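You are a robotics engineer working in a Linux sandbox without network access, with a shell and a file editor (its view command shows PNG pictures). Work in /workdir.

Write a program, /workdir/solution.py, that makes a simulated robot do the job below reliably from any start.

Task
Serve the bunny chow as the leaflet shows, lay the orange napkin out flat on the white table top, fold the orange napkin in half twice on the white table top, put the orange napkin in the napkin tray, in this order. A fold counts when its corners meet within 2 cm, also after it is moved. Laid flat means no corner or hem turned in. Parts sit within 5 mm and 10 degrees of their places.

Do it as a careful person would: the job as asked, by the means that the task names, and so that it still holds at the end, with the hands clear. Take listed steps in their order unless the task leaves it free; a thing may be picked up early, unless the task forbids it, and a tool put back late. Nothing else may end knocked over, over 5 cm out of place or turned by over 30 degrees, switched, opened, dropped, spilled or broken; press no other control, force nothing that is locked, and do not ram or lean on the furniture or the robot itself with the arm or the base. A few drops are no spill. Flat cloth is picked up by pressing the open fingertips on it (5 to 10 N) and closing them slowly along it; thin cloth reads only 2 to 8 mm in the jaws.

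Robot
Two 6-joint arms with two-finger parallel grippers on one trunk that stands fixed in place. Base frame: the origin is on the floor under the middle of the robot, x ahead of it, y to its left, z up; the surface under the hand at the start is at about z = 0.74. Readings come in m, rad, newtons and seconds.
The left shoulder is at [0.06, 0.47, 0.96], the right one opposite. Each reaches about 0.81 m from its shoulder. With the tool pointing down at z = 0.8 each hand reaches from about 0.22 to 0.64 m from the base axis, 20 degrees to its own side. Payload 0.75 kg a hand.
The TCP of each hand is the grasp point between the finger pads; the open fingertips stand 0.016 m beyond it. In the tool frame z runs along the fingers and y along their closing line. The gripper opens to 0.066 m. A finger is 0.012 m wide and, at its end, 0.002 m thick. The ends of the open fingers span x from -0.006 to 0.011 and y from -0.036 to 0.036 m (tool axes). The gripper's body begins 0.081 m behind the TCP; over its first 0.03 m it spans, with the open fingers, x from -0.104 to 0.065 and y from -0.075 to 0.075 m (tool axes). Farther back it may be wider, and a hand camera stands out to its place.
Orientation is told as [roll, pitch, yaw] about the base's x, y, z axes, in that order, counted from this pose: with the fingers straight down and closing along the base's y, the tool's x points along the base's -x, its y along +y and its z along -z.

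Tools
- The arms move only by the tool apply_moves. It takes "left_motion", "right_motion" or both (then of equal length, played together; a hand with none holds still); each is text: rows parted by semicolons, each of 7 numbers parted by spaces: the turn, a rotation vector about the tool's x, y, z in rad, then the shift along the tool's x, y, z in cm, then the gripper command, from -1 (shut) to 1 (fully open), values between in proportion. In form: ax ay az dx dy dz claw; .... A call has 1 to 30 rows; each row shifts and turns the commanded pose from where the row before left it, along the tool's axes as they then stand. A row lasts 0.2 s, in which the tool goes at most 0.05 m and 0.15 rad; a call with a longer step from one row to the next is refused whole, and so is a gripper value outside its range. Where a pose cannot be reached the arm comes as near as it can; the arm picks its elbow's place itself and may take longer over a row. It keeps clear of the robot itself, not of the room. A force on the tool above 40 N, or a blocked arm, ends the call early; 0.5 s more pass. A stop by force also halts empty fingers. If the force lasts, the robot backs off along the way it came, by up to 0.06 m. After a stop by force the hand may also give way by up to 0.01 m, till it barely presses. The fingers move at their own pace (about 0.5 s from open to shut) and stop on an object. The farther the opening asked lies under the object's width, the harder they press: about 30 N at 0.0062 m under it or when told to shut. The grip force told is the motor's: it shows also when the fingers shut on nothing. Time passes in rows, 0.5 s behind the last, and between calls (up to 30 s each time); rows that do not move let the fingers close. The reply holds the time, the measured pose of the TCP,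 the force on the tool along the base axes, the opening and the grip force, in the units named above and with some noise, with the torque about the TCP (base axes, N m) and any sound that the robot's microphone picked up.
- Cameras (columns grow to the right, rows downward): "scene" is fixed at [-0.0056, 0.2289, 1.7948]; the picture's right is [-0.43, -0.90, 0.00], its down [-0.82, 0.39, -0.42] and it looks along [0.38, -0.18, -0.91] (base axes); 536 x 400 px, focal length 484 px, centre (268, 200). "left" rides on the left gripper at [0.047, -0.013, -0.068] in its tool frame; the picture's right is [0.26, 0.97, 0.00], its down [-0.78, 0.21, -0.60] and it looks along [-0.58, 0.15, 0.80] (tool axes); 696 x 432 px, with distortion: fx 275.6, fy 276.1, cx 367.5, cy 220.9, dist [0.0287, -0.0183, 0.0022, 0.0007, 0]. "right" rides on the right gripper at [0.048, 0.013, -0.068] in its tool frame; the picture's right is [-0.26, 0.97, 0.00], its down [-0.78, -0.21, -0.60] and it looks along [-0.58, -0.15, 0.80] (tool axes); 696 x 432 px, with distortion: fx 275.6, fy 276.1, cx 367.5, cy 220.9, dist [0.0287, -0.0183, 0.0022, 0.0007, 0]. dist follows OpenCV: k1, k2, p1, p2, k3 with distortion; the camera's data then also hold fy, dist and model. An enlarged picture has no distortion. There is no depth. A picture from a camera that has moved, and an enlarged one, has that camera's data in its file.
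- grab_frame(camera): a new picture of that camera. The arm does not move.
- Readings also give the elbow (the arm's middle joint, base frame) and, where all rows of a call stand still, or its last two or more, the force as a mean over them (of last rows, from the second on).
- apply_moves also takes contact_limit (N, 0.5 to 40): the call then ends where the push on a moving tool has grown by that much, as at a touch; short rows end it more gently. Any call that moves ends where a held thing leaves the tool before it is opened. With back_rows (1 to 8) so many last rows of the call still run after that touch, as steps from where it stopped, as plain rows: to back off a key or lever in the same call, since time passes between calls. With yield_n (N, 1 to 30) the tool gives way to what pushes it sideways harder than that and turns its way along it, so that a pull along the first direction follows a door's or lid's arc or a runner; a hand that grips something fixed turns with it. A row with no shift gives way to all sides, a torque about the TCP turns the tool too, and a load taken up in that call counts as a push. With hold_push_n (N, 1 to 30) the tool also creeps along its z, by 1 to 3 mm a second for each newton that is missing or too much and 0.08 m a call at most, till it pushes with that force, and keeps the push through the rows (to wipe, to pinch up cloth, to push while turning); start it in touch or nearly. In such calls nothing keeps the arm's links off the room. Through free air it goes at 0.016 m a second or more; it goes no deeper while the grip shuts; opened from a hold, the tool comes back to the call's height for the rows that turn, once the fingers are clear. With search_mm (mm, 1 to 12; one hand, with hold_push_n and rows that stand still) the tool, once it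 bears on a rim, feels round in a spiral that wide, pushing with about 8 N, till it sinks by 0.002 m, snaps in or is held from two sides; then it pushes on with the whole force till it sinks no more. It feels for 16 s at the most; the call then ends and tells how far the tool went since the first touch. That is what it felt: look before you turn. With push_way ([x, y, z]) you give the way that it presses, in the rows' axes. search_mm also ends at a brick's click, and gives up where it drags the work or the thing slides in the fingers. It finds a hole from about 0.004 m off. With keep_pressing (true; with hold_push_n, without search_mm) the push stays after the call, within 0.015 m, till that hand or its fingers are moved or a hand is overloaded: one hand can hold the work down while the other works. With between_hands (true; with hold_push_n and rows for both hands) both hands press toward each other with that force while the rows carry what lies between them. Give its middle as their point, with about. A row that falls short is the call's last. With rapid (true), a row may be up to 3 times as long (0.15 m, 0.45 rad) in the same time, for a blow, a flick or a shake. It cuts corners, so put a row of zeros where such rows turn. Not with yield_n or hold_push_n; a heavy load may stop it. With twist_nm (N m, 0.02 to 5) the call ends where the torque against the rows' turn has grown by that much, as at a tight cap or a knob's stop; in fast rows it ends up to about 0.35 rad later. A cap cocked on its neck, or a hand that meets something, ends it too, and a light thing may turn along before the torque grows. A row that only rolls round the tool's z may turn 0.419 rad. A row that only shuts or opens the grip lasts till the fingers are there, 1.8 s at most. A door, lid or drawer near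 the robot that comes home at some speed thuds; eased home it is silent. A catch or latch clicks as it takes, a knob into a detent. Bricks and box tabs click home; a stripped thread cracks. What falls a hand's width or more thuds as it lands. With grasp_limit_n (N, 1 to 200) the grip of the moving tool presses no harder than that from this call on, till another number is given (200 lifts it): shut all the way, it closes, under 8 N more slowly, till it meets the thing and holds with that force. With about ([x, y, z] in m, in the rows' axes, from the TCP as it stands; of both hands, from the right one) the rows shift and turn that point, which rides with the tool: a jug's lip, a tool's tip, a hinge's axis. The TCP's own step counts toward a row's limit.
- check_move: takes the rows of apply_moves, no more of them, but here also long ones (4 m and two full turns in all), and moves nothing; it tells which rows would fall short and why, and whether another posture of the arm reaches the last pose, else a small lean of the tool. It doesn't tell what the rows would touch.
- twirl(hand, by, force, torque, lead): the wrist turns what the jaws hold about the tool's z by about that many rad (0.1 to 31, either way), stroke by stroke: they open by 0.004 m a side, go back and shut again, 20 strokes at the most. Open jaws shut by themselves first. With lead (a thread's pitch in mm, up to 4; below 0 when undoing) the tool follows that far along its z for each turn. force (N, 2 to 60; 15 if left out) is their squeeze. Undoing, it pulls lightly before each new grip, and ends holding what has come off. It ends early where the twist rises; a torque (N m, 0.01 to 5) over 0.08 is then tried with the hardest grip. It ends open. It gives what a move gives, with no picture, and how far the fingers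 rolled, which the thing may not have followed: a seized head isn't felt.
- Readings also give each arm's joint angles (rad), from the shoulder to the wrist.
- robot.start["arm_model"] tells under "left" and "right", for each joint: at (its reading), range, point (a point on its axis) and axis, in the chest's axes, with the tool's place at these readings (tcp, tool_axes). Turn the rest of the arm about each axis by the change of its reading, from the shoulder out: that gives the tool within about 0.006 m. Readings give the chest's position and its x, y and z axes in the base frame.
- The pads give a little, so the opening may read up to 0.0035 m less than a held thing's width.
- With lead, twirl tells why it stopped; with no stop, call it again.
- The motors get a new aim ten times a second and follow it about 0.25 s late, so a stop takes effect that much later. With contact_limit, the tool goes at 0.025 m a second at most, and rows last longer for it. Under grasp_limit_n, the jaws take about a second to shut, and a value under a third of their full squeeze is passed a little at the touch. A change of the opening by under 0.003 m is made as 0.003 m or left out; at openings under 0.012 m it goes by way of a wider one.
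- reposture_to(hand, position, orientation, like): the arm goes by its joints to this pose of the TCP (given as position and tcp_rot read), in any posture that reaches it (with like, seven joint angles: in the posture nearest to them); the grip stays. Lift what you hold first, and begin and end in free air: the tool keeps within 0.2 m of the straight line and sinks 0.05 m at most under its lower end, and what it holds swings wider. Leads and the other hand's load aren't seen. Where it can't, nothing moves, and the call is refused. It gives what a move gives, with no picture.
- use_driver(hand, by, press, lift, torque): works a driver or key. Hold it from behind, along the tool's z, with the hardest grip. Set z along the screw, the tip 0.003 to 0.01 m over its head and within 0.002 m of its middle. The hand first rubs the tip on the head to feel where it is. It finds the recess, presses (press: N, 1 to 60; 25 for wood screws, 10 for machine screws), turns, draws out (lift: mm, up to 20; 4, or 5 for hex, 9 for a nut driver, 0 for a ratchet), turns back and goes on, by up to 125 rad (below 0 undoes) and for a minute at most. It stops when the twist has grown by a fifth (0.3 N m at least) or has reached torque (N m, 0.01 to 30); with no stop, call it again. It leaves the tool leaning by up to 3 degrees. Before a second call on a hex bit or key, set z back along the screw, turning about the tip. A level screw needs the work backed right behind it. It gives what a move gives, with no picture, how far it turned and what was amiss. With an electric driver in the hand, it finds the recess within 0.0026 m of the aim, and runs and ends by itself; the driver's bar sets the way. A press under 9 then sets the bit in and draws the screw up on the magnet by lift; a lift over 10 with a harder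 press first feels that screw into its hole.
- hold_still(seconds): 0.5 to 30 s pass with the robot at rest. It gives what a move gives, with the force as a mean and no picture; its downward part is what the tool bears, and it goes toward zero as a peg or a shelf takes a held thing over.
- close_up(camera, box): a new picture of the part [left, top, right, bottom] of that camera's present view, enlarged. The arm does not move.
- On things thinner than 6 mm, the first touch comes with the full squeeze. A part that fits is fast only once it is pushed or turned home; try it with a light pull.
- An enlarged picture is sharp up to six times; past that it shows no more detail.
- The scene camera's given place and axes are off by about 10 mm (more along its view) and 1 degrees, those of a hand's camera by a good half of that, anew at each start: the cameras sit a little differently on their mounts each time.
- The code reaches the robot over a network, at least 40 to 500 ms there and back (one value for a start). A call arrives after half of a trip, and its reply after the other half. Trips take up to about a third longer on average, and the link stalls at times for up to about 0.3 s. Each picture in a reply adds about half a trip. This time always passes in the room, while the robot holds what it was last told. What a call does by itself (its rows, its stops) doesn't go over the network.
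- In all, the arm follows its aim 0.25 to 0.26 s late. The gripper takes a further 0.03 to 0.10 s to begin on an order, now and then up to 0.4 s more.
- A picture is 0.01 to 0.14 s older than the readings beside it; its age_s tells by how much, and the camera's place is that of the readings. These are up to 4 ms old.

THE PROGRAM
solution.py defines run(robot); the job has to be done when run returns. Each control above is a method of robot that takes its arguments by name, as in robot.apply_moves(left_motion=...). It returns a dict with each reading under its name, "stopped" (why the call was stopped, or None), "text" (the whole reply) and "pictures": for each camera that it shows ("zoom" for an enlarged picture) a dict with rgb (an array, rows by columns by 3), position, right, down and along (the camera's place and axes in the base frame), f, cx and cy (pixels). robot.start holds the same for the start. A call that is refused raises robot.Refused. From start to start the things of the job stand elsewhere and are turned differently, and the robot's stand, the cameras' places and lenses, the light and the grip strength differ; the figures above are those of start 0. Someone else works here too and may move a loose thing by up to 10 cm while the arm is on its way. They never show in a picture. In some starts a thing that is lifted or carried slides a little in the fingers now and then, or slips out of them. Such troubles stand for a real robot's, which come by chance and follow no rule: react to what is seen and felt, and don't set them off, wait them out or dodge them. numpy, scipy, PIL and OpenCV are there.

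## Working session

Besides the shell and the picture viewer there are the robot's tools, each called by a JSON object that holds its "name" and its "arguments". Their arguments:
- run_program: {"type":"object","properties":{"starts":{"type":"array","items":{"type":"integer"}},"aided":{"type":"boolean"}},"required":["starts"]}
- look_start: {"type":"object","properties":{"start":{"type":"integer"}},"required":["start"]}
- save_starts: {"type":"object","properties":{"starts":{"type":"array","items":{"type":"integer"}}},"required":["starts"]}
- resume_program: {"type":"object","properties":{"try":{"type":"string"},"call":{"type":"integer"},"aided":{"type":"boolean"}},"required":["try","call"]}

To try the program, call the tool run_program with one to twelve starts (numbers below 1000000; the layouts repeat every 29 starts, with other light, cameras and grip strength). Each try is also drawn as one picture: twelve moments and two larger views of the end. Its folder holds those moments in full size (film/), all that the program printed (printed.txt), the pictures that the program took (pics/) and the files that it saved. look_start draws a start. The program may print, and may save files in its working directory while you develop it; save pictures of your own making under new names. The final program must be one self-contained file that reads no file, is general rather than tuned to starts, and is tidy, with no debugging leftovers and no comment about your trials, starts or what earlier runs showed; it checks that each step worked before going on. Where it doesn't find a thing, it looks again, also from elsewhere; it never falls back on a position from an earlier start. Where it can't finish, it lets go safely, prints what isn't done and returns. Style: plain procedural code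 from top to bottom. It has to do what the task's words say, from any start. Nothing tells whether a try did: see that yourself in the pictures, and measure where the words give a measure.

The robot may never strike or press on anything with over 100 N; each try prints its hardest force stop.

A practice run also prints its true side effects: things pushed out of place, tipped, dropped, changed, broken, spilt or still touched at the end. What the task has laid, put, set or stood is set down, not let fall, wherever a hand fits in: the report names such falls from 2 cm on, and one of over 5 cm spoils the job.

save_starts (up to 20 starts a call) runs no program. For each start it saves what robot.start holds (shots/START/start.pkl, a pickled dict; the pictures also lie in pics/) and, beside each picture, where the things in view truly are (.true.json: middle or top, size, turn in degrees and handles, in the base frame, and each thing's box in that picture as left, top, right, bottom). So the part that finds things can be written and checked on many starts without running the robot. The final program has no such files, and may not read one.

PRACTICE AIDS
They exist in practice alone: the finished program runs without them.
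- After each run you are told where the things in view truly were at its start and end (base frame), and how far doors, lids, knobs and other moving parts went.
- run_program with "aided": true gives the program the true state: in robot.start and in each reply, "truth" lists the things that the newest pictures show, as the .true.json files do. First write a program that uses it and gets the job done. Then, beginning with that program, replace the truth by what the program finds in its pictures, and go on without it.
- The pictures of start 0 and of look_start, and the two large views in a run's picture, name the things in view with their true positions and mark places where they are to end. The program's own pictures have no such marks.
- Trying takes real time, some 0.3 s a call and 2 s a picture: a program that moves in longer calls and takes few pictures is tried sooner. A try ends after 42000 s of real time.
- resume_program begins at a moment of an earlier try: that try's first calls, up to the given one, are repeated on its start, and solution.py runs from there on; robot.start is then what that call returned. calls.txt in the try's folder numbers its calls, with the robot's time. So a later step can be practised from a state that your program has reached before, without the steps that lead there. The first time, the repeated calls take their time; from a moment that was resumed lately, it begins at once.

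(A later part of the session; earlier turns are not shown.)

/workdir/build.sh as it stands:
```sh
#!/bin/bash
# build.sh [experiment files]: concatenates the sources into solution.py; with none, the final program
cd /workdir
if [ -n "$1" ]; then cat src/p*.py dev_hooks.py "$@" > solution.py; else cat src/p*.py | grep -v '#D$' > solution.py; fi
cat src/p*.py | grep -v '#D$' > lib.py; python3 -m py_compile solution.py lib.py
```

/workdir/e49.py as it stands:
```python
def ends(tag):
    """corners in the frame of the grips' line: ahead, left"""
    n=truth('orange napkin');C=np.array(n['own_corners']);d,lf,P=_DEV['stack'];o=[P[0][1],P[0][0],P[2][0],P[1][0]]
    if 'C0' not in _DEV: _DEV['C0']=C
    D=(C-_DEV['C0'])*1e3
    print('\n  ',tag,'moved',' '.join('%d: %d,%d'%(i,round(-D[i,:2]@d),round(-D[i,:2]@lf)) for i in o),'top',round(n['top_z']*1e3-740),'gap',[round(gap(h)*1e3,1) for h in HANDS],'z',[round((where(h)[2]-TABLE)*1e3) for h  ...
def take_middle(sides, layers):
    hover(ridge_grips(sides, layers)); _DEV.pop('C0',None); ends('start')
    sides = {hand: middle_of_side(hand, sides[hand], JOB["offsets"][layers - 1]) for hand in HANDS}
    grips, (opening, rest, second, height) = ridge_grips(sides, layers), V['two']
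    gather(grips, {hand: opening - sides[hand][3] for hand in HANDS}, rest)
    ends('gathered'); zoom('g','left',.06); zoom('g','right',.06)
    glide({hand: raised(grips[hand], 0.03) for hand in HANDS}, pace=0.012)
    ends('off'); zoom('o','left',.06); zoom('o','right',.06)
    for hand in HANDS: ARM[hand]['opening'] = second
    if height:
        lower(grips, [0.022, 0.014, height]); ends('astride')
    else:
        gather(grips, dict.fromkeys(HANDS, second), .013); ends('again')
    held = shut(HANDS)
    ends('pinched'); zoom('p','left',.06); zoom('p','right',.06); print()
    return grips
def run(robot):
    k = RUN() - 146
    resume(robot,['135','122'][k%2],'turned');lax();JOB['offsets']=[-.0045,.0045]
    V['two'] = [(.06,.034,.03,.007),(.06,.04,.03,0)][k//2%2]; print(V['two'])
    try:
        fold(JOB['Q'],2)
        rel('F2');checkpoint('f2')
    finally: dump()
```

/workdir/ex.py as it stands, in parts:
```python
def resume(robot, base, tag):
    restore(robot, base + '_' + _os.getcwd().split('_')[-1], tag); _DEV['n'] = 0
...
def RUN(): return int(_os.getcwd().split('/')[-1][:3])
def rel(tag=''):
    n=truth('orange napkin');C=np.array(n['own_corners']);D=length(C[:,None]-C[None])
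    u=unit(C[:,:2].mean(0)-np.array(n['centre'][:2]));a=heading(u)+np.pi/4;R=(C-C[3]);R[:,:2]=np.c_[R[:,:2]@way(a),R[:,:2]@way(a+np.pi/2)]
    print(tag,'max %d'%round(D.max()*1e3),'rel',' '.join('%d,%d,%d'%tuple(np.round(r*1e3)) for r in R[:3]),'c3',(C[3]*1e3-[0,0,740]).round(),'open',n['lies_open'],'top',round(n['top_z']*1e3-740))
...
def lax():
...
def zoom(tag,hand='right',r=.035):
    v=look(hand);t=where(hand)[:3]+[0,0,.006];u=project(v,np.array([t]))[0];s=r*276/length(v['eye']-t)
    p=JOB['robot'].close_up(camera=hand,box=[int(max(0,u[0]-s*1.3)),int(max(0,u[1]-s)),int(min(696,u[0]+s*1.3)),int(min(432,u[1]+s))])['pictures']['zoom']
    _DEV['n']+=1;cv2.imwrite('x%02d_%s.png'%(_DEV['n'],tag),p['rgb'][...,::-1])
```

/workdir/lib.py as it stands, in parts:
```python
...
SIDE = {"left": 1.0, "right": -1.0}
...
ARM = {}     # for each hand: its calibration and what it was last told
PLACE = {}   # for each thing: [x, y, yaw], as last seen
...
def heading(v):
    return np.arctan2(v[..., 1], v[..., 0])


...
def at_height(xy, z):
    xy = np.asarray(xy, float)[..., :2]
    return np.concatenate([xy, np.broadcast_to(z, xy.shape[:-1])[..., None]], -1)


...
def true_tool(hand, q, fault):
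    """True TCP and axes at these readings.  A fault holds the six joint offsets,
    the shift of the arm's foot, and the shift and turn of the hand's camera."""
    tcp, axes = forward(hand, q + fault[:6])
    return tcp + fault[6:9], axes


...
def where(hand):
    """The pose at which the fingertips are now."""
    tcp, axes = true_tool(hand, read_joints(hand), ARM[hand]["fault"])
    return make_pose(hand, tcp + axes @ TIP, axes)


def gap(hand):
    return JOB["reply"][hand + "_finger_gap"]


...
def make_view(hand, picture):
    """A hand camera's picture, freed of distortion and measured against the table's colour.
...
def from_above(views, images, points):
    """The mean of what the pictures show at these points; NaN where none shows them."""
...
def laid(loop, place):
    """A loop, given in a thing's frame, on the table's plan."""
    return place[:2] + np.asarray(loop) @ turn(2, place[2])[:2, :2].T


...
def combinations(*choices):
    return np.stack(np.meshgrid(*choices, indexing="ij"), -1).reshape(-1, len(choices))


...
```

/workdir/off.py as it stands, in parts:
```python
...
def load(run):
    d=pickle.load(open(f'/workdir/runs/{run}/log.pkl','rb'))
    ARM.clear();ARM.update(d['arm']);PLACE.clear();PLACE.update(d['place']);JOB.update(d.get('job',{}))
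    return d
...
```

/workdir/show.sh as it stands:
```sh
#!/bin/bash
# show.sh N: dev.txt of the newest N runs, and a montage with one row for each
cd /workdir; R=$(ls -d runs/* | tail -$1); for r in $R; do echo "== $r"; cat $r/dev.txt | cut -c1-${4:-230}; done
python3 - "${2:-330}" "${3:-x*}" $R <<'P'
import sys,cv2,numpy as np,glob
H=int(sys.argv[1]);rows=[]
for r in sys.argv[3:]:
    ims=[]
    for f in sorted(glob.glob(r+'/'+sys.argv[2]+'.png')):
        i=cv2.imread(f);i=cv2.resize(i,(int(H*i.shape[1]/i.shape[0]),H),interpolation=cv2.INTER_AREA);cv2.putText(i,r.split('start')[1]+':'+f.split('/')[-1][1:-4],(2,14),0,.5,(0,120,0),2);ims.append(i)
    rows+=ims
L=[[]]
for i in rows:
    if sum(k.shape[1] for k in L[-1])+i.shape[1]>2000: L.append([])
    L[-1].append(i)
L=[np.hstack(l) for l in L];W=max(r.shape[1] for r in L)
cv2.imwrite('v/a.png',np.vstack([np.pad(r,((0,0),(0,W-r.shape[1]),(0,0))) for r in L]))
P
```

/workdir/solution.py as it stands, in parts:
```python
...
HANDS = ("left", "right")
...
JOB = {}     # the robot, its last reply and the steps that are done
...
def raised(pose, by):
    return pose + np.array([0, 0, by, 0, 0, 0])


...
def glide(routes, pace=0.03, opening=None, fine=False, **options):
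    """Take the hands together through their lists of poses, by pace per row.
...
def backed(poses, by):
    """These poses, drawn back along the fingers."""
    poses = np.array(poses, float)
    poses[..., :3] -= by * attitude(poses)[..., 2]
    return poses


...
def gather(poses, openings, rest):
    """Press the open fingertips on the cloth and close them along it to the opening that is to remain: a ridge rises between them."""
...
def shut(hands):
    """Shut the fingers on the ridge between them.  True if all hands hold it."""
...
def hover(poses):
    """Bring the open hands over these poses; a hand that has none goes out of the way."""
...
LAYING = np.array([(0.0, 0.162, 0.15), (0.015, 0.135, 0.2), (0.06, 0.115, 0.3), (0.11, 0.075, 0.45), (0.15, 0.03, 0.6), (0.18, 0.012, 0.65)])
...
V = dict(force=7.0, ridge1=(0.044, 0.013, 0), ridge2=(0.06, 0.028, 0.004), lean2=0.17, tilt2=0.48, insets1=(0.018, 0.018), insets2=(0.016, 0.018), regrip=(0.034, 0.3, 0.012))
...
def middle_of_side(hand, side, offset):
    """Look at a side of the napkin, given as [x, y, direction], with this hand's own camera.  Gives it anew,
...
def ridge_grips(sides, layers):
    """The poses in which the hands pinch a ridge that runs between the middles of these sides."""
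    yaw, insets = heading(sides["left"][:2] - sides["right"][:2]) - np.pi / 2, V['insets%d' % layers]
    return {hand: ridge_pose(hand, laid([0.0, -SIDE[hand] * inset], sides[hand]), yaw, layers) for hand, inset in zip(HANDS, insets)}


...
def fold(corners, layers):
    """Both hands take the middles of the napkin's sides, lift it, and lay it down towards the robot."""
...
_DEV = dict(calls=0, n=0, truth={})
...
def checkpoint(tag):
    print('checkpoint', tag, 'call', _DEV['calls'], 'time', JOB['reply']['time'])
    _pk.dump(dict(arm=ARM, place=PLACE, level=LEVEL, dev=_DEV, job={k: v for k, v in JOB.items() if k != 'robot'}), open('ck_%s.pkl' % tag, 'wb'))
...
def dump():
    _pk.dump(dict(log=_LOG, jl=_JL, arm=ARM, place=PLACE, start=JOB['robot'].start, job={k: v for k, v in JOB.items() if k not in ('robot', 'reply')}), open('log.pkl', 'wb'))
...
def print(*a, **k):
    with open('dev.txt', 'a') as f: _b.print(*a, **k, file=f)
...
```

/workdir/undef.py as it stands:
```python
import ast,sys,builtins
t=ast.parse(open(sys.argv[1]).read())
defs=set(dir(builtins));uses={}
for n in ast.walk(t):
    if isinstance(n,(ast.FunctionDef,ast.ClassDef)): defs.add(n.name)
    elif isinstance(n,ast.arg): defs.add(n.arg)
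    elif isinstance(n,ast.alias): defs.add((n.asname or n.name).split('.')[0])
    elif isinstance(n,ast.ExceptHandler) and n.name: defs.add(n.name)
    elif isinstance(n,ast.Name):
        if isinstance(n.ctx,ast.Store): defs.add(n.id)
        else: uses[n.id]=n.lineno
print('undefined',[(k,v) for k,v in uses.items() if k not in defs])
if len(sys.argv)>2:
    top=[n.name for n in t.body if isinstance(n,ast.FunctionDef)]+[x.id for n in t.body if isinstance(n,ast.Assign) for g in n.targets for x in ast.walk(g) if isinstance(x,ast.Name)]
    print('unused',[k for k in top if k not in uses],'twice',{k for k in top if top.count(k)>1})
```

```bash
cd /workdir && python3 - <<'P'
s=open('e49.py').read()
s=s[:s.index('def take_middle')]+'''
def take_middle(sides, layers):
    hover(ridge_grips(sides, layers)); _DEV.pop('C0',None); ends('start')
    for span, rest in V['two']:
        sides = {hand: middle_of_side(hand, sides[hand], JOB["offsets"][layers - 1]) for hand in HANDS}
        grips = ridge_grips(sides, layers)
        gather(grips, {hand: min(span - sides[hand][3], .066) for hand in HANDS}, rest)
        ends('gathered'); zoom('g','left',.06); zoom('g','right',.06)
        if rest < .02: break
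        glide({hand: raised(backed(grips[hand], 0.06), .025) for hand in HANDS}, pace=0.015)
        ends('off')
    held = shut(HANDS)
    ends('pinched'); zoom('p','left',.06); zoom('p','right',.06); print()
    return grips
def run(robot):
    k = RUN() - 148
    resume(robot,['135','122'][k%2],'turned');lax();JOB['offsets']=[-.0045,.0045]
    V['two'] = [[(.06,.034),(.086,.013)]][0]; print(V['two'])
    LAYING[:2,1] -= .015; LAYING[2:,0] -= .02
    try:
        fold(JOB['Q'],2)
        rel('F2');checkpoint('f2')
    finally: dump()
'''
open('e50.py','w').write(s)
P
./build.sh ex.py e50.py && python3 undef.py solution.py
```

```text
undefined []
```

{"name": "resume_program", "arguments": {"try": "135_start14", "call": 382, "aided": true}}

```text
start 14: the program ran to its end; ended at 661 s after 50 calls; force stops 0; side effects: none; picture: runs/148_start14/film.png
truly, at the start (base frame, m): serving board middle [0.342, -0.11, 0.748], turned -89.0 degrees; curry-filled loaf middle [0.513, -0.287, 0.77], turned -31.0 degrees; bread plug middle [0.606, -0.083, 0.752], turned 174.0 degrees; sambal spoon middle [0.574, 0.01, 0.746], turned -164.0 degrees; carrot sambal dish middle [0.433, -0.435, 0.756], turned -149.0 degrees; chutney dish middle [0.612, -0.211, 0.756], turned -106.0 degrees; raita dish middle [0.633, -0.367, 0.756], turned -51.0 degrees; orange napkin middle [0.487, 0.172, 0.758], its own corners [[0.466, 0.178, 0.74], [0.434, 0.091, 0.757], [0.5, 0.05, 0.741], [0.572, 0.255, 0.741]], 31% lying open; white table top top [0.556, 0.04, 0.74], turned -90.0 degrees; tray top [0.516, 0.475, 0.745], turned -113.0 degrees
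truly, at the end (base frame, m): serving board middle [0.362, -0.278, 0.748], turned -85.0 degrees; curry-filled loaf middle [0.355, -0.216, 0.779], turned 95.0 degrees; bread plug middle [0.355, -0.215, 0.812], turned -85.0 degrees; sambal spoon middle [0.311, -0.321, 0.755], turned -83.0 degrees; carrot sambal dish middle [0.413, -0.285, 0.765], turned 125.0 degrees; chutney dish middle [0.418, -0.349, 0.765], turned -126.0 degrees; raita dish middle [0.361, -0.322, 0.765], turned -51.0 degrees; orange napkin middle [0.409, -0.004, 0.744], its own corners [[0.496, -0.054, 0.741], [0.468, -0.084, 0.754], [0.458, -0.09, 0.744], [0.483, -0.065, 0.744]], 28% lying open; white table top top [0.556, 0.04, 0.74], turned -90.0 degrees; tray top [0.516, 0.475, 0.745], turned -113.0 degrees; leaflet middle [0.765, -0.085, 0.873], turned -92.0 degrees; napkin tray middle [0.516, 0.475, 0.754], turned -113.0 degrees
```

{"name": "resume_program", "arguments": {"try": "122_start14", "call": 379, "aided": true}}

```text
start 14: the program ran to its end; ended at 656 s after 53 calls; force stops 0; side effects: none; picture: runs/149_start14/film.png
truly, at the start (base frame, m): serving board middle [0.342, -0.11, 0.748], turned -89.0 degrees; curry-filled loaf middle [0.513, -0.287, 0.77], turned -31.0 degrees; bread plug middle [0.606, -0.083, 0.752], turned 174.0 degrees; sambal spoon middle [0.574, 0.01, 0.746], turned -164.0 degrees; carrot sambal dish middle [0.433, -0.435, 0.756], turned -149.0 degrees; chutney dish middle [0.612, -0.211, 0.756], turned -106.0 degrees; raita dish middle [0.633, -0.367, 0.756], turned -51.0 degrees; orange napkin middle [0.487, 0.172, 0.758], its own corners [[0.466, 0.178, 0.74], [0.434, 0.091, 0.757], [0.5, 0.05, 0.741], [0.572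, 0.255, 0.741]], 31% lying open; white table top top [0.556, 0.04, 0.74], turned -90.0 degrees; tray top [0.516, 0.475, 0.745], turned -113.0 degrees
truly, at the end (base frame, m): serving board middle [0.362, -0.278, 0.748], turned -85.0 degrees; curry-filled loaf middle [0.355, -0.216, 0.779], turned 95.0 degrees; bread plug middle [0.355, -0.215, 0.812], turned -85.0 degrees; sambal spoon middle [0.311, -0.321, 0.755], turned -83.0 degrees; carrot sambal dish middle [0.413, -0.285, 0.765], turned 125.0 degrees; chutney dish middle [0.418, -0.349, 0.765], turned -126.0 degrees; raita dish middle [0.361, -0.322, 0.765], turned -51.0 degrees; orange napkin middle [0.404, 0.002, 0.745], its own corners [[0.49, -0.049, 0.744], [0.482, -0.051, 0.742], [0.477, -0.051, 0.741], [0.481, -0.061, 0.743]], 26% lying open; white table top top [0.556, 0.04, 0.74], turned -90.0 degrees; tray top [0.516, 0.475, 0.745], turned -113.0 degrees; leaflet middle [0.765, -0.085, 0.873], turned -92.0 degrees; napkin tray middle [0.516, 0.475, 0.754], turned -113.0 degrees
```

```bash
cd /workdir && ./show.sh 2 220 'x*_[gps]*' 170
```

```text
== runs/148_start14
[(0.06, 0.034), (0.086, 0.013)]
FOLD 2 1>2: -6,7,0 0>2: -300,3,0 3>2: -297,7,0 | z 1 top 7 max 300

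   start moved 2: 0,0 1: 0,0 3: 0,0 0: 0,0 top 7 gap [66.0, 66.0] z [74, 77]   middle left ahead -1 taken 0 hem 2 score 0.52
   middle right ahead -1 taken 0 hem 4 score 0.61
   touch [ 0 -1  3] 7N 60 [1 1 3] 6N 60 loose [33, 32]
   gathered moved 2: 19,-5 1: 19,-4 3: -9,6 0: -8,5 top 22 gap [33.0, 32.5] z [3, 3]
   off moved 2: 14,-6 1: 13,-5 3: -15,-1 0: -15,-2 top 26 gap [32.8, 32.3] z [62, 62]   middle left ahead -4 taken 24 hem -0 score 0.40
   middle right ahead -2 taken 26 hem -4 score 0.50
   touch [ 0 -1  3] 6N 62 [1 1 3] 7N 60 loose [12, 11]
   gathered moved 2: 46,-17 1: 40,-12 3: -31,4 0: -28,4 top 29 gap [12.0, 11.2] z [3, 4] gap [(0.0035, 5), (0.0035, 10)] 0 [3, 4]

   pinched moved 2: 52,-22 1: 46,-16 3: -30,6 0: -26,6 top 31 gap [3.5, 3.5] z [3, 4]
   cost [201, 201] [0.41 0.06 0.74 0.   0.17 1.63] [ 0.42 -0.05  0.74  0.    0.17 -1.52]
   hang 1>2: -17,-12,-13 0>2: -7,-41,-45 3>2: -3,-27,-33 | z 49 top 169 max 61
   low [3, 4] [0.0035, 0.0035] 1>2: -14,-6,8 0>2: -44,-37,-2 3>2: -36,-29,-2 | z 4 top 28 max 57
   off 1>2: -10,-5,10 0>2: -40,-34,-3 3>2: -26,-24,0 | z 4 top 25 max 52
F2 max 52 rel 13,11,-3 -15,-19,10 -25,-25,0 c3 [483. -65.   4.] open 0.28 top 25
checkpoint f2 call 432 time 661.0
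== runs/149_start14
[(0.06, 0.034), (0.086, 0.013)]
FOLD 2 1>2: -8,7,0 0>2: -302,-7,0 3>2: -295,3,0 | z 1 top 15 max 302

   start moved 2: 0,0 1: 0,0 3: 0,0 0: 0,0 top 15 gap [65.8, 66.0] z [75, 76]   middle left ahead -2 taken 2 hem -1 score 0.56
   middle right ahead 0 taken 0 hem 4 score 0.65
   touch [ 2 -2  3] 8N 58 [2 1 4] 7N 60 loose [32, 33]
   gathered moved 2: 16,-2 1: 17,-2 3: -11,2 0: -10,2 top 24 gap [32.5, 33.0] z [3, 3]
   off moved 2: 11,-3 1: 12,-3 3: -17,-2 0: -16,-2 top 25 gap [32.3, 32.8] z [62, 62]   middle left ahead -4 taken 26 hem 1 score 0.45
   middle right ahead -3 taken 26 hem -4 score 0.43
   touch [ 0 -1  3] 6N 60 [1 1 3] 6N 60 loose [14, 13]
   gathered moved 2: 36,-4 1: 38,-3 3: -38,5 0: -36,1 top 31 gap [13.5, 12.7] z [3, 4] gap [(0.0037, 3), (0.0047, 4)] 2 [3, 4]

   pinched moved 2: 36,-1 1: 37,1 3: -43,8 0: -40,3 top 29 gap [3.7, 4.7] z [3, 4]
   cost [201, 201] [0.42 0.06 0.74 0.   0.17 1.63] [ 0.42 -0.05  0.74  0.    0.17 -1.52]
   hang 1>2: -18,4,1 0>2: -21,-10,-9 3>2: -19,4,5 | z 19 top 176 max 25
   low [4, 4] [0.0022, 0.003] 1>2: -5,0,1 0>2: -11,-1,2 3>2: 6,8,0 | z 3 top 31 max 20
   off 1>2: -5,0,1 0>2: -13,-1,3 3>2: -3,10,2 | z 1 top 26 max 15
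F2 max 15 rel 11,10,1 3,10,-1 -2,11,-2 c3 [481. -61.   3.] open 0.26 top 26
checkpoint f2 call 432 time 655.8
```

View /workdir/v/a.png

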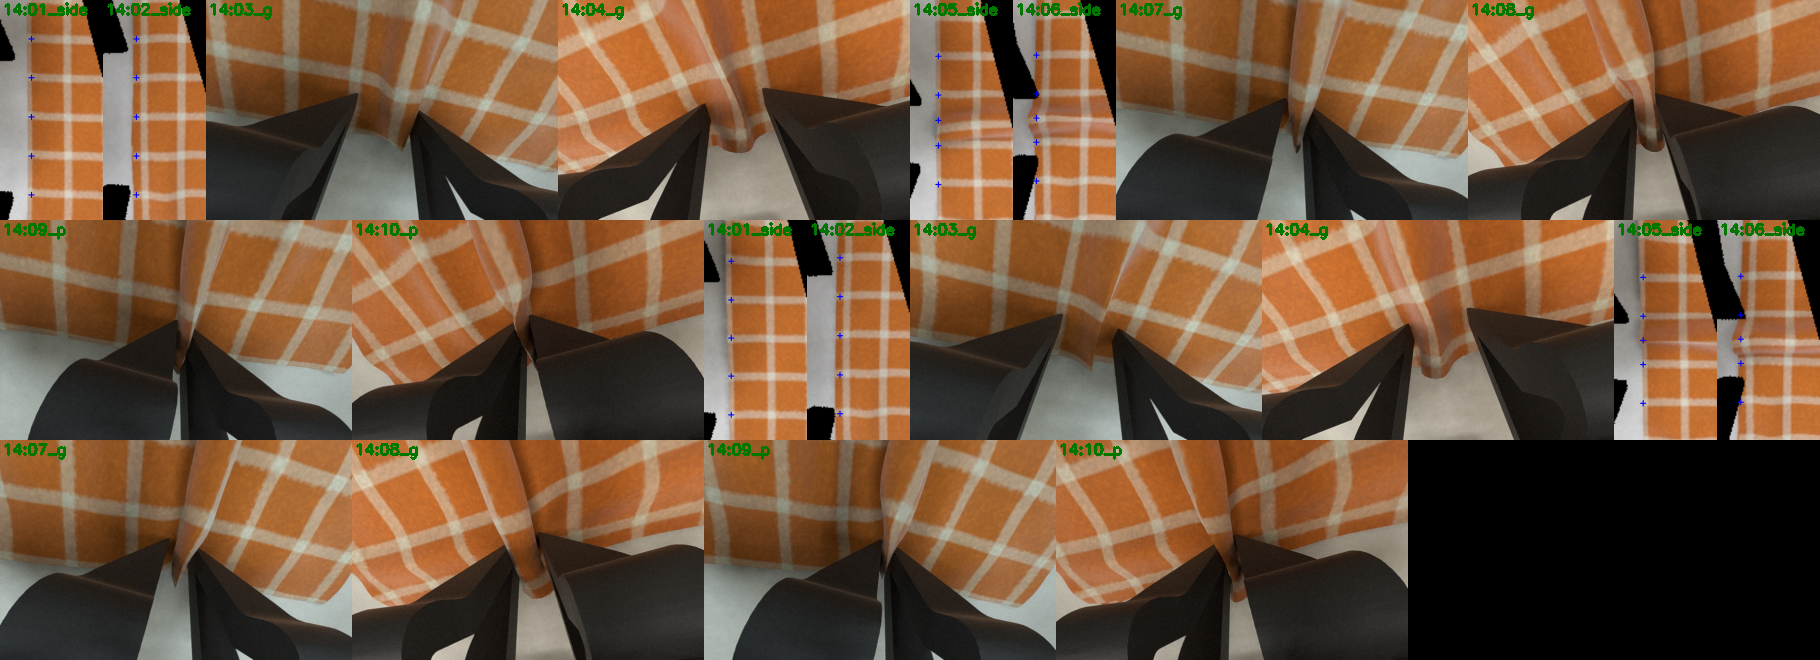

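```bash
cd /workdir && cat > t42.py <<'P'
import sys,pickle,numpy as np,glob
import lib as L
np.set_printoptions(precision=1,suppress=True,linewidth=170)
for r in sys.argv[1:]:
    d=pickle.load(open(glob.glob('runs/%s_*/log.pkl'%r)[0],'rb'));L.ARM.update(d['arm']);print(r)
    by={}
    for j in d['jl']:
        h=j['hand'];t,a=L.true_tool(h,j['q'],L.ARM[h]['fault']);p=t+a@L.TIP
        by.setdefault(j['call'],{})[h]='%s %s roll %4.1f gap %4.1f F %s'%(h[0],((p-[.42,0,.74])*1e3).round(1),np.degrees(a[2,1]),j['gap']*1e3,np.round(j['F']))
        by[j['call']]['z']=p[2]
    for c,v in by.items():
        if v['z']<.76: print(c,v.get('left',' '*60),'|',v.get('right',''))
P
python3 t42.py 148 149
```

```text
148
391 l [-2.  54.4 10. ] roll -0.1 gap 60.0 F [ 0. -0.  4.] | r [  1.8 -49.3  10.5] roll  0.2 gap 60.0 F [-1. -1.  3.]
392 l [-2.  55.   3.7] roll -0.2 gap 60.0 F [ 3. -1.  4.] | r [  2.1 -49.1   3.9] roll  0.2 gap 60.0 F [-7. -8.  4.]
393 l [-2.  54.8  3.2] roll -0.3 gap 59.7 F [-4.  5.  8.] | r [  2.6 -48.7   3.4] roll  0.3 gap 60.0 F [-6. -7. 10.]
394 l [-1.9 54.8  3.2] roll -0.3 gap 60.0 F [-2.  2. 10.] | 
395 l [-2.8 54.2  3.1] roll -0.1 gap 33.0 F [-2.  2.  9.] | r [  4.8 -47.8   3.3] roll  0.2 gap 32.5 F [-9. -9.  8.]
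409 l [-6.7 54.2  9. ] roll  0.1 gap 61.7 F [-7.  8.  2.] | r [ -2.3 -55.6   5.6] roll -0.4 gap 60.2 F [ -9. -10.   3.]
410 l [-6.3 54.5  3.4] roll -0.2 gap 61.7 F [0. 0. 3.] | r [  1.  -52.9   4.7] roll  0.1 gap 60.2 F [-5. -6.  4.]
411 l [-6.  54.5  2.9] roll -0.2 gap 61.5 F [-3.  3. 10.] | r [  1.2 -52.7   3.4] roll  0.1 gap 60.2 F [-8. -9.  9.]
412                                                              | r [  1.4 -52.4   3.4] roll  0.1 gap 60.2 F [-9. -9. 10.]
413 l [-4.2 55.5  3.3] roll -0.2 gap 12.0 F [ 0. -0.  7.] | r [  4.1 -50.5   3.5] roll  0.2 gap 11.2 F [-6. -5.  8.]
420 l [-4.3 55.4  3.1] roll -0.2 gap  3.5 F [-1.  1.  9.] | r [  3.9 -50.3   3.5] roll  0.1 gap  3.5 F [-4. -4.  7.]
430 l [-52.2  59.1   2.8] roll -16.9 gap  3.5 F [  6. -10.  -3.] | r [-49.1 -55.    3.8] roll 16.9 gap  3.5 F [ 7. 12. -2.]
431 l [-47.2  59.9   5.4] roll -17.4 gap 20.0 F [ 2. -2.  2.] | r [-47.  -54.9   5.3] roll 17.4 gap 19.2 F [-1. -2.  2.]
149
388 l [-0.5 59.8  9.5] roll  0.2 gap 57.8 F [-8.  8.  4.] | r [  4.1 -49.7   9.6] roll -0.2 gap 60.0 F [-0. -1.  4.]
389 l [ 1.2 57.   5.7] roll -0.2 gap 57.8 F [ 2. -2.  4.] | r [  5.6 -48.2   3.7] roll  0.2 gap 60.0 F [-4. -5.  5.]
390 l [ 0.9 57.4  3.3] roll -0.2 gap 57.8 F [-4.  4.  6.] | r [  6.3 -47.4   3.6] roll  0.3 gap 60.0 F [-10. -10.   9.]
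391 l [ 1.2 57.3  3.2] roll -0.2 gap 58.0 F [-4.  3. 12.] | r [  6.4 -47.4   3.5] roll  0.3 gap 60.0 F [-5. -7. 11.]
392 l [ 1.4 56.5  3.4] roll -0.2 gap 32.5 F [-0. -2. 10.] | r [  6.  -46.6   3.3] roll  0.3 gap 33.0 F [-9. -9.  9.]
406 l [-3.9 57.6 10.8] roll  0.0 gap 60.2 F [-6.  6.  3.] | r [  1.7 -53.3   9.6] roll  0.4 gap 59.7 F [2. 3. 4.]
407 l [-5.  57.5  3.2] roll -0.1 gap 60.2 F [-2.  3.  6.] | r [  1.2 -53.9   3.7] roll  0.0 gap 59.7 F [-8. -8.  5.]
408 l [-4.8 57.4  3.1] roll -0.0 gap 60.2 F [-1.  2.  8.] | r [  2.6 -51.9   3.6] roll  0.1 gap 59.7 F [-10. -10.   9.]
409 l [-4.4 57.   3. ] roll -0.1 gap 60.2 F [-5.  7. 10.] | r [  2.7 -51.8   3.6] roll  0.1 gap 59.7 F [-6. -6.  9.]
410                                                              | r [  3.2 -51.4   3.3] roll  0.2 gap 59.7 F [ -9. -10.  10.]
411 l [-3.8 55.7  3.3] roll -0.3 gap 13.5 F [ 3. -3.  9.] | r [  4.6 -50.7   3.5] roll  0.2 gap 12.7 F [-1. -1.  9.]
418 l [-3.9 55.5  3.2] roll -0.3 gap  3.7 F [-4.  4.  9.] | r [  4.9 -50.5   3.5] roll  0.3 gap  4.7 F [1. 1. 7.]
419 l [-3.9 55.5  3.2] roll -0.3 gap  3.7 F [-1.  1.  7.] | r [  4.9 -50.5   3.5] roll  0.3 gap  4.7 F [2. 1. 9.]
420 l [-3.9 55.5  3.2] roll -0.3 gap  3.7 F [0. 1. 7.] | r [  4.9 -50.5   3.5] roll  0.3 gap  4.7 F [1. 0. 8.]
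430 l [-48.7  59.5   4.3] roll -17.3 gap  2.2 F [  8. -10.  -1.] | r [-50.1 -52.    4.4] roll 17.1 gap  3.0 F [ 7. 12. -1.]
431 l [-46.4  59.    6.3] roll -17.4 gap 20.0 F [ 2. -1.  2.] | r [-48.5 -53.3   5.2] roll 17.2 gap 19.8 F [ 6. 10. -0.]
```

```bash
cd /workdir && cat t40.py; sed -n '1,175p' src/p2_sight.py
```

```text
import pickle,sys,cv2,numpy as np,glob
from lib import *
import lib
for r in sorted(glob.glob('runs/12[16]_start*')):
    try:
        d=pickle.load(open(r+'/log.pkl','rb'))
        ck=[l for l in open(r+'/dev.txt') if l.startswith('checkpoint flat')][0];c=int(ck.split()[3])
    except Exception as e: print(r,'-');continue
    es=[e for e in d['log'] if e['call']<=c]
    k=len(es)-1
    while es[k]['call']-es[k-1]['call']<6 and es[k-1]['hand']=='left': k-=1
    vs=[]
    for e in es[k:]:
        ARM.update(e['arm']);PLACE.clear();PLACE.update(e['place']);JOB['reply']=e['reply'];vs.append(make_view(e['hand'],e['picture']))
    C=np.array([t for k,t in e['truth'].items() if 'orange' in k][0]['own_corners'])
    m=C[:,:2].mean(0);JOB['cloth']=find_cloth(vs,m-.3,m+.3,.002)
    Q=spread_corners(vs)
    print(r,len(vs),[int(length(C[:,:2]-q[:2]).argmin()) for q in Q],np.round(stripe_offsets(vs),4))


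# ---------------------------------------------------------------- pictures

def camera_axes(picture):
    u, _, v = np.linalg.svd(np.array([picture["right"], picture["down"], picture["along"]], float).T)
    return u @ v


def camera_at(hand, tcp, axes, fault):
    """Place and axes of a hand's camera when its tool is here."""
    offset, mounted = ARM[hand]["mount"]
    return tcp + axes @ (offset + fault[9:12]), axes @ spin(fault[12:15]) @ mounted


def project(view, points):
    local = (points - view["eye"]) @ view["axes"]
    return local[..., :2] / np.maximum(local[..., 2:], 1e-4) * view["focal"] + view["centre"]


def sample(image, pixels, outside=np.nan):
    pixels = np.clip(pixels, -9, 9999).astype(np.float32)
    return cv2.remap(image, pixels[..., 0], pixels[..., 1], cv2.INTER_LINEAR, borderValue=(outside,) * 3)


def finger_points(opening, sign, back):
    """The four corners of a finger's cross-section, so far behind its end (tool frame)."""
    inner, outer = opening / 2 + 0.092 * back, opening / 2 + 0.0017 + 0.407 * back
    near, far, z = 0.0085 + 0.204 * back, -0.0014 - 0.352 * back, TIP[2] - back
    return np.array([[near, sign * outer, z], [near, sign * inner, z], [far, sign * inner, z], [far, sign * outer, z]])


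def place_view(view):
    """Work out where a picture was taken from, and which part of it the fingers leave free."""
    hand, fault = view["hand"], ARM[view["hand"]]["fault"]
    tcp, axes = true_tool(hand, view["joints"], fault)
    view["eye"], view["axes"] = camera_at(hand, tcp, axes, fault)
    view["tool"] = (tcp + axes @ TIP, axes)
    free = view["inside"].copy()
    for sign in (-1, 1):
        wedge = np.vstack([finger_points(view["gap"], sign, back) for back in (0.0, 0.07)])
        root = np.vstack([finger_points(view["gap"], sign, back) for back in (0.033, 0.07)])
        root = np.vstack([root, finger_points(view["gap"] + 0.03, sign, 0.047), finger_points(view["gap"] + 0.05, sign, 0.06)])
        for points in (wedge, root):
            outline = cv2.convexHull(np.clip(project(view, tcp + points @ axes.T), -3000, 3000).astype(np.int32))
            cv2.fillConvexPoly(free, outline, 0)
    view["free"] = cv2.erode(free, np.ones((7, 7), np.uint8)) > 0
    return view


def table_colour(rgb, cast):
    """The colour of the white table in this picture; cast is its hue, if that is known."""
    pixels = cv2.blur(rgb, (5, 5))[::4, ::4].reshape(-1, 3) + 1.0
    if cast is not None:
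        grey = np.ptp(np.log(pixels / cast), axis=1) < 0.07
        grey &= pixels[:, 1] > 0.5 * cast[1]
        if grey.mean() < 0.1:
            return cast
        pixels = pixels[grey]
    colour = np.median(pixels[pixels[:, 2] >= np.percentile(pixels[:, 2], 75)], 0)
    return colour if cast is None else cast / cast[1] * colour[1]


def make_view(hand, picture):
    """A hand camera's picture, freed of distortion and measured against the table's colour.
    'tone' holds brightness, redness and yellowness as differences, 'hue' as log ratios."""
    focal = np.array([picture["f"], picture.get("fy", picture["f"])], float)
    centre = np.array([picture["cx"], picture["cy"]], float)
    matrix = np.array([[focal[0], 0, centre[0]], [0, focal[1], centre[1]], [0, 0, 1]])
    dist = np.array(picture.get("dist", np.zeros(5)), float)
    rgb = cv2.undistort(picture["rgb"], matrix, dist)
    inside = (cv2.undistort(np.full(rgb.shape[:2], 255, np.uint8), matrix, dist) == 255).astype(np.uint8)
    white = table_colour(rgb, ARM[hand]["white"])
    level = (cv2.GaussianBlur(rgb.astype(np.float32), (0, 0), 0.7) / white).astype(np.float32)
    mix = np.array([[0, 1, 0], [1, -1, 0], [0, 1, -1]], np.float32)
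    offset, mounted = ARM[hand]["mount"]
    axes = camera_axes(picture) @ mounted.T
    return place_view(dict(hand=hand, rgb=rgb, inside=inside, focal=focal, centre=centre, gap=gap(hand), white=white,
                           tone=cv2.transform(level, mix), hue=cv2.transform(np.log(level + 0.045), mix),
                           joints=inverse(hand, picture["position"] - axes @ offset, axes)))


def look(hand):
    """A picture taken once the hand has come to rest."""
    tcp, axes = read_tool(hand, JOB["reply"])
    last = tcp + axes @ ARM[hand]["mount"][0]
    for _ in range(4):
        picture = JOB["robot"].grab_frame(camera=hand)["pictures"][hand]
        moved, last = length(last - picture["position"]), np.array(picture["position"])
        if moved < 0.0007:
            break
    return make_view(hand, picture)


def shown(view, points):
    """The share of these points that lie in the free part of the picture."""
    return float(sample(view["free"].astype(np.float32), project(view, points)[None], 0.0).mean())


def between(value, low, high, soft):
    return np.clip(np.minimum(value - low, high - value) / soft + 0.5, 0, 1)


def likeness(view, stuff):
    """From 0 to 1: how much each pixel looks like this stuff; NaN where the fingers are."""
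    light, red, yellow = np.moveaxis(view["hue"], -1, 0)
    if stuff == "table":
        like = between(np.hypot(red, yellow), -1, 0.055, 0.04) * between(light, -0.9, 9, 0.3)
    elif stuff == "dark wood":
        like = between(red, 0.07, 0.36, 0.06) * between(yellow - red, -0.25, 0.03, 0.06) * between(light, -9, -0.35, 0.2)
    elif stuff == "pale wood":
        like = between(red, 0.09, 0.29, 0.05) * between(yellow - red, 0.07, 0.33, 0.06) * between(light, -1.1, 9, 0.2)
    elif stuff == "bread":
        like = between(red, 0.012, 0.1, 0.025) * between(yellow, 0.075, 0.25, 0.04) * between(light, -0.7, 9, 0.2)
    elif stuff == "orange":
        like = between(red, 0.28, 9, 0.1) * between(yellow, 0.3, 9, 0.1) * between(light, -1.3, 9, 0.2)
    elif stuff == "cloth":
        near = cv2.dilate(((red > 0.33) & (yellow > 0.2) & (light > -1.9)).astype(np.uint8), np.ones((15, 15), np.uint8))
        like = near * between(red, 0.12, 9, 0.1) * between(yellow, 0.06, 9, 0.04)
    elif stuff == "cloth on wood":
        like = cv2.morphologyEx(between(red, 0.39, 9, 0.08), cv2.MORPH_CLOSE, np.ones((17, 17), np.uint8))
    elif stuff == "chutney":
        like = between(red, 0.15, 9, 0.1) * between(red - yellow, 0.1, 9, 0.1) * between(light, -9, -0.9, 0.3)
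    else:
        like = between(red, -0.09, -0.008, 0.016) * between(yellow, 0.04, 0.2, 0.03) * between(light, -0.7, 9, 0.2)
    return np.where(view["free"], like, np.nan).astype(np.float32)


def grid(low, high, step):
    """Points of a level grid: rows run along x, columns along y."""
    return np.stack(np.meshgrid(*(np.arange(a, b, step) for a, b in zip(low, high)), indexing="ij"), -1)


def from_above(views, images, points):
    """The mean of what the pictures show at these points; NaN where none shows them."""
    total = weight = 0.0
    for view, image in zip(views, images):
        seen = sample(image, project(view, points))
        steep = (unit(view["eye"] - points)[..., 2] ** 4) * ~np.isnan(seen) * ~behind_leaflet(view["eye"], points)
        total, weight = total + np.nan_to_num(seen) * steep, weight + steep
    return np.where(weight > 0.02, total / np.maximum(weight, 1e-9), np.nan).astype(np.float32)


# ---------------------------------------------------------------- the things' shapes

def rounded(half_x, half_y, radius, centre=(0.0, 0.0)):
    """A rectangle with round corners, anticlockwise; a circle where all three sizes agree."""
    angles = (np.arange(4)[:, None] + np.linspace(0, 1, 11)) * np.pi / 2
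    corners = np.array([[1, 1], [-1, 1], [-1, -1], [1, -1]]) * [half_x - radius, half_y - radius]
    points = (corners[:, None] + radius * way(angles)).reshape(-1, 2) + centre
    return points[length(points - np.roll(points, 1, 0)) > 1e-6]


def circle(radius, centre=(0.0, 0.0)):
    return rounded(radius, radius, radius, centre)


def edge_points(loop, contrast, step):
    """Rows of [point, direction, contrast] along a closed anticlockwise loop in space.
    The contrast weighs how brightness, redness and yellowness differ inside from outside; NaN is any way."""
    ends = np.vstack([loop, loop[:1]])
    run = np.r_[0, np.cumsum(length(np.diff(ends, axis=0)))]
    along = np.arange(step / 2, run[-1], step)
    piece = np.searchsorted(run, along) - 1
    direction = unit(ends[piece + 1] - ends[piece])
    points = ends[piece] + direction * (along - run[piece])[:, None]
    return np.c_[points, direction, np.tile(contrast, (len(along), 1))]


def as_seen(eye, points, z=0.0):
    """Where these points appear on the level z."""
    return eye[:2] + (points[:, :2] - eye[:2]) * ((eye[2] - z) / np.maximum(eye[2] - points[:, 2:3], 1e-3))


def silhouette(eye, *rings):
```

```bash
cd /workdir && cat > t43.py <<'E'
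import pickle,sys,cv2,numpy as np,glob
from lib import *
rows=[]
for r in sys.argv[1:]:
    d=pickle.load(open(glob.glob('runs/%s_*/log.pkl'%r)[0],'rb'));ims=[]
    for e in d['log']:
        ARM.update(e['arm']);PLACE.clear();PLACE.update(e['place']);JOB['reply']=e['reply'];h=e['hand']
        if gap(h)>.02 or where(h)[2]>.755: continue
        v=make_view(h,e['picture']);tip,ax=v['tool']
        f=ax[:2,1]*np.sign(ax[0,1]);side=np.r_[tip[:2],heading(f)]
        along,inward=np.arange(-.11,.1105,.001),np.arange(-.03,.08,.001)
        pts=at_height(laid(combinations(along,-SIDE[h]*inward),side),tip[2]-.0005).reshape(len(along),-1,3)
        im=np.dstack([from_above([v],[np.where(v['free'],v['rgb'][...,k]/v['white'][k]*200,np.nan).astype(np.float32)],pts) for k in (2,1,0)])
        im=cv2.resize(np.clip(np.nan_to_num(im),0,255).astype(np.uint8),None,fx=2,fy=2)
        for a in np.arange(-.1,.101,.02): cv2.drawMarker(im,(60,int((a+.11)*2000)),(255,0,0),0,9,1)
        im=im[::-1].copy();cv2.putText(im,'%s %s %.0f'%(r,h[0],gap(h)*1e3),(2,14),0,.5,(0,255,0),2);ims.append(im)
    rows+=ims
rows+=[rows[0]*0]*(-len(rows)%8)
cv2.imwrite('v/a.png',np.vstack([np.hstack(rows[i:i+8]) for i in range(0,len(rows),8)]))
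E
python3 t43.py 146 147 148 149
```

```text
(no output)
```

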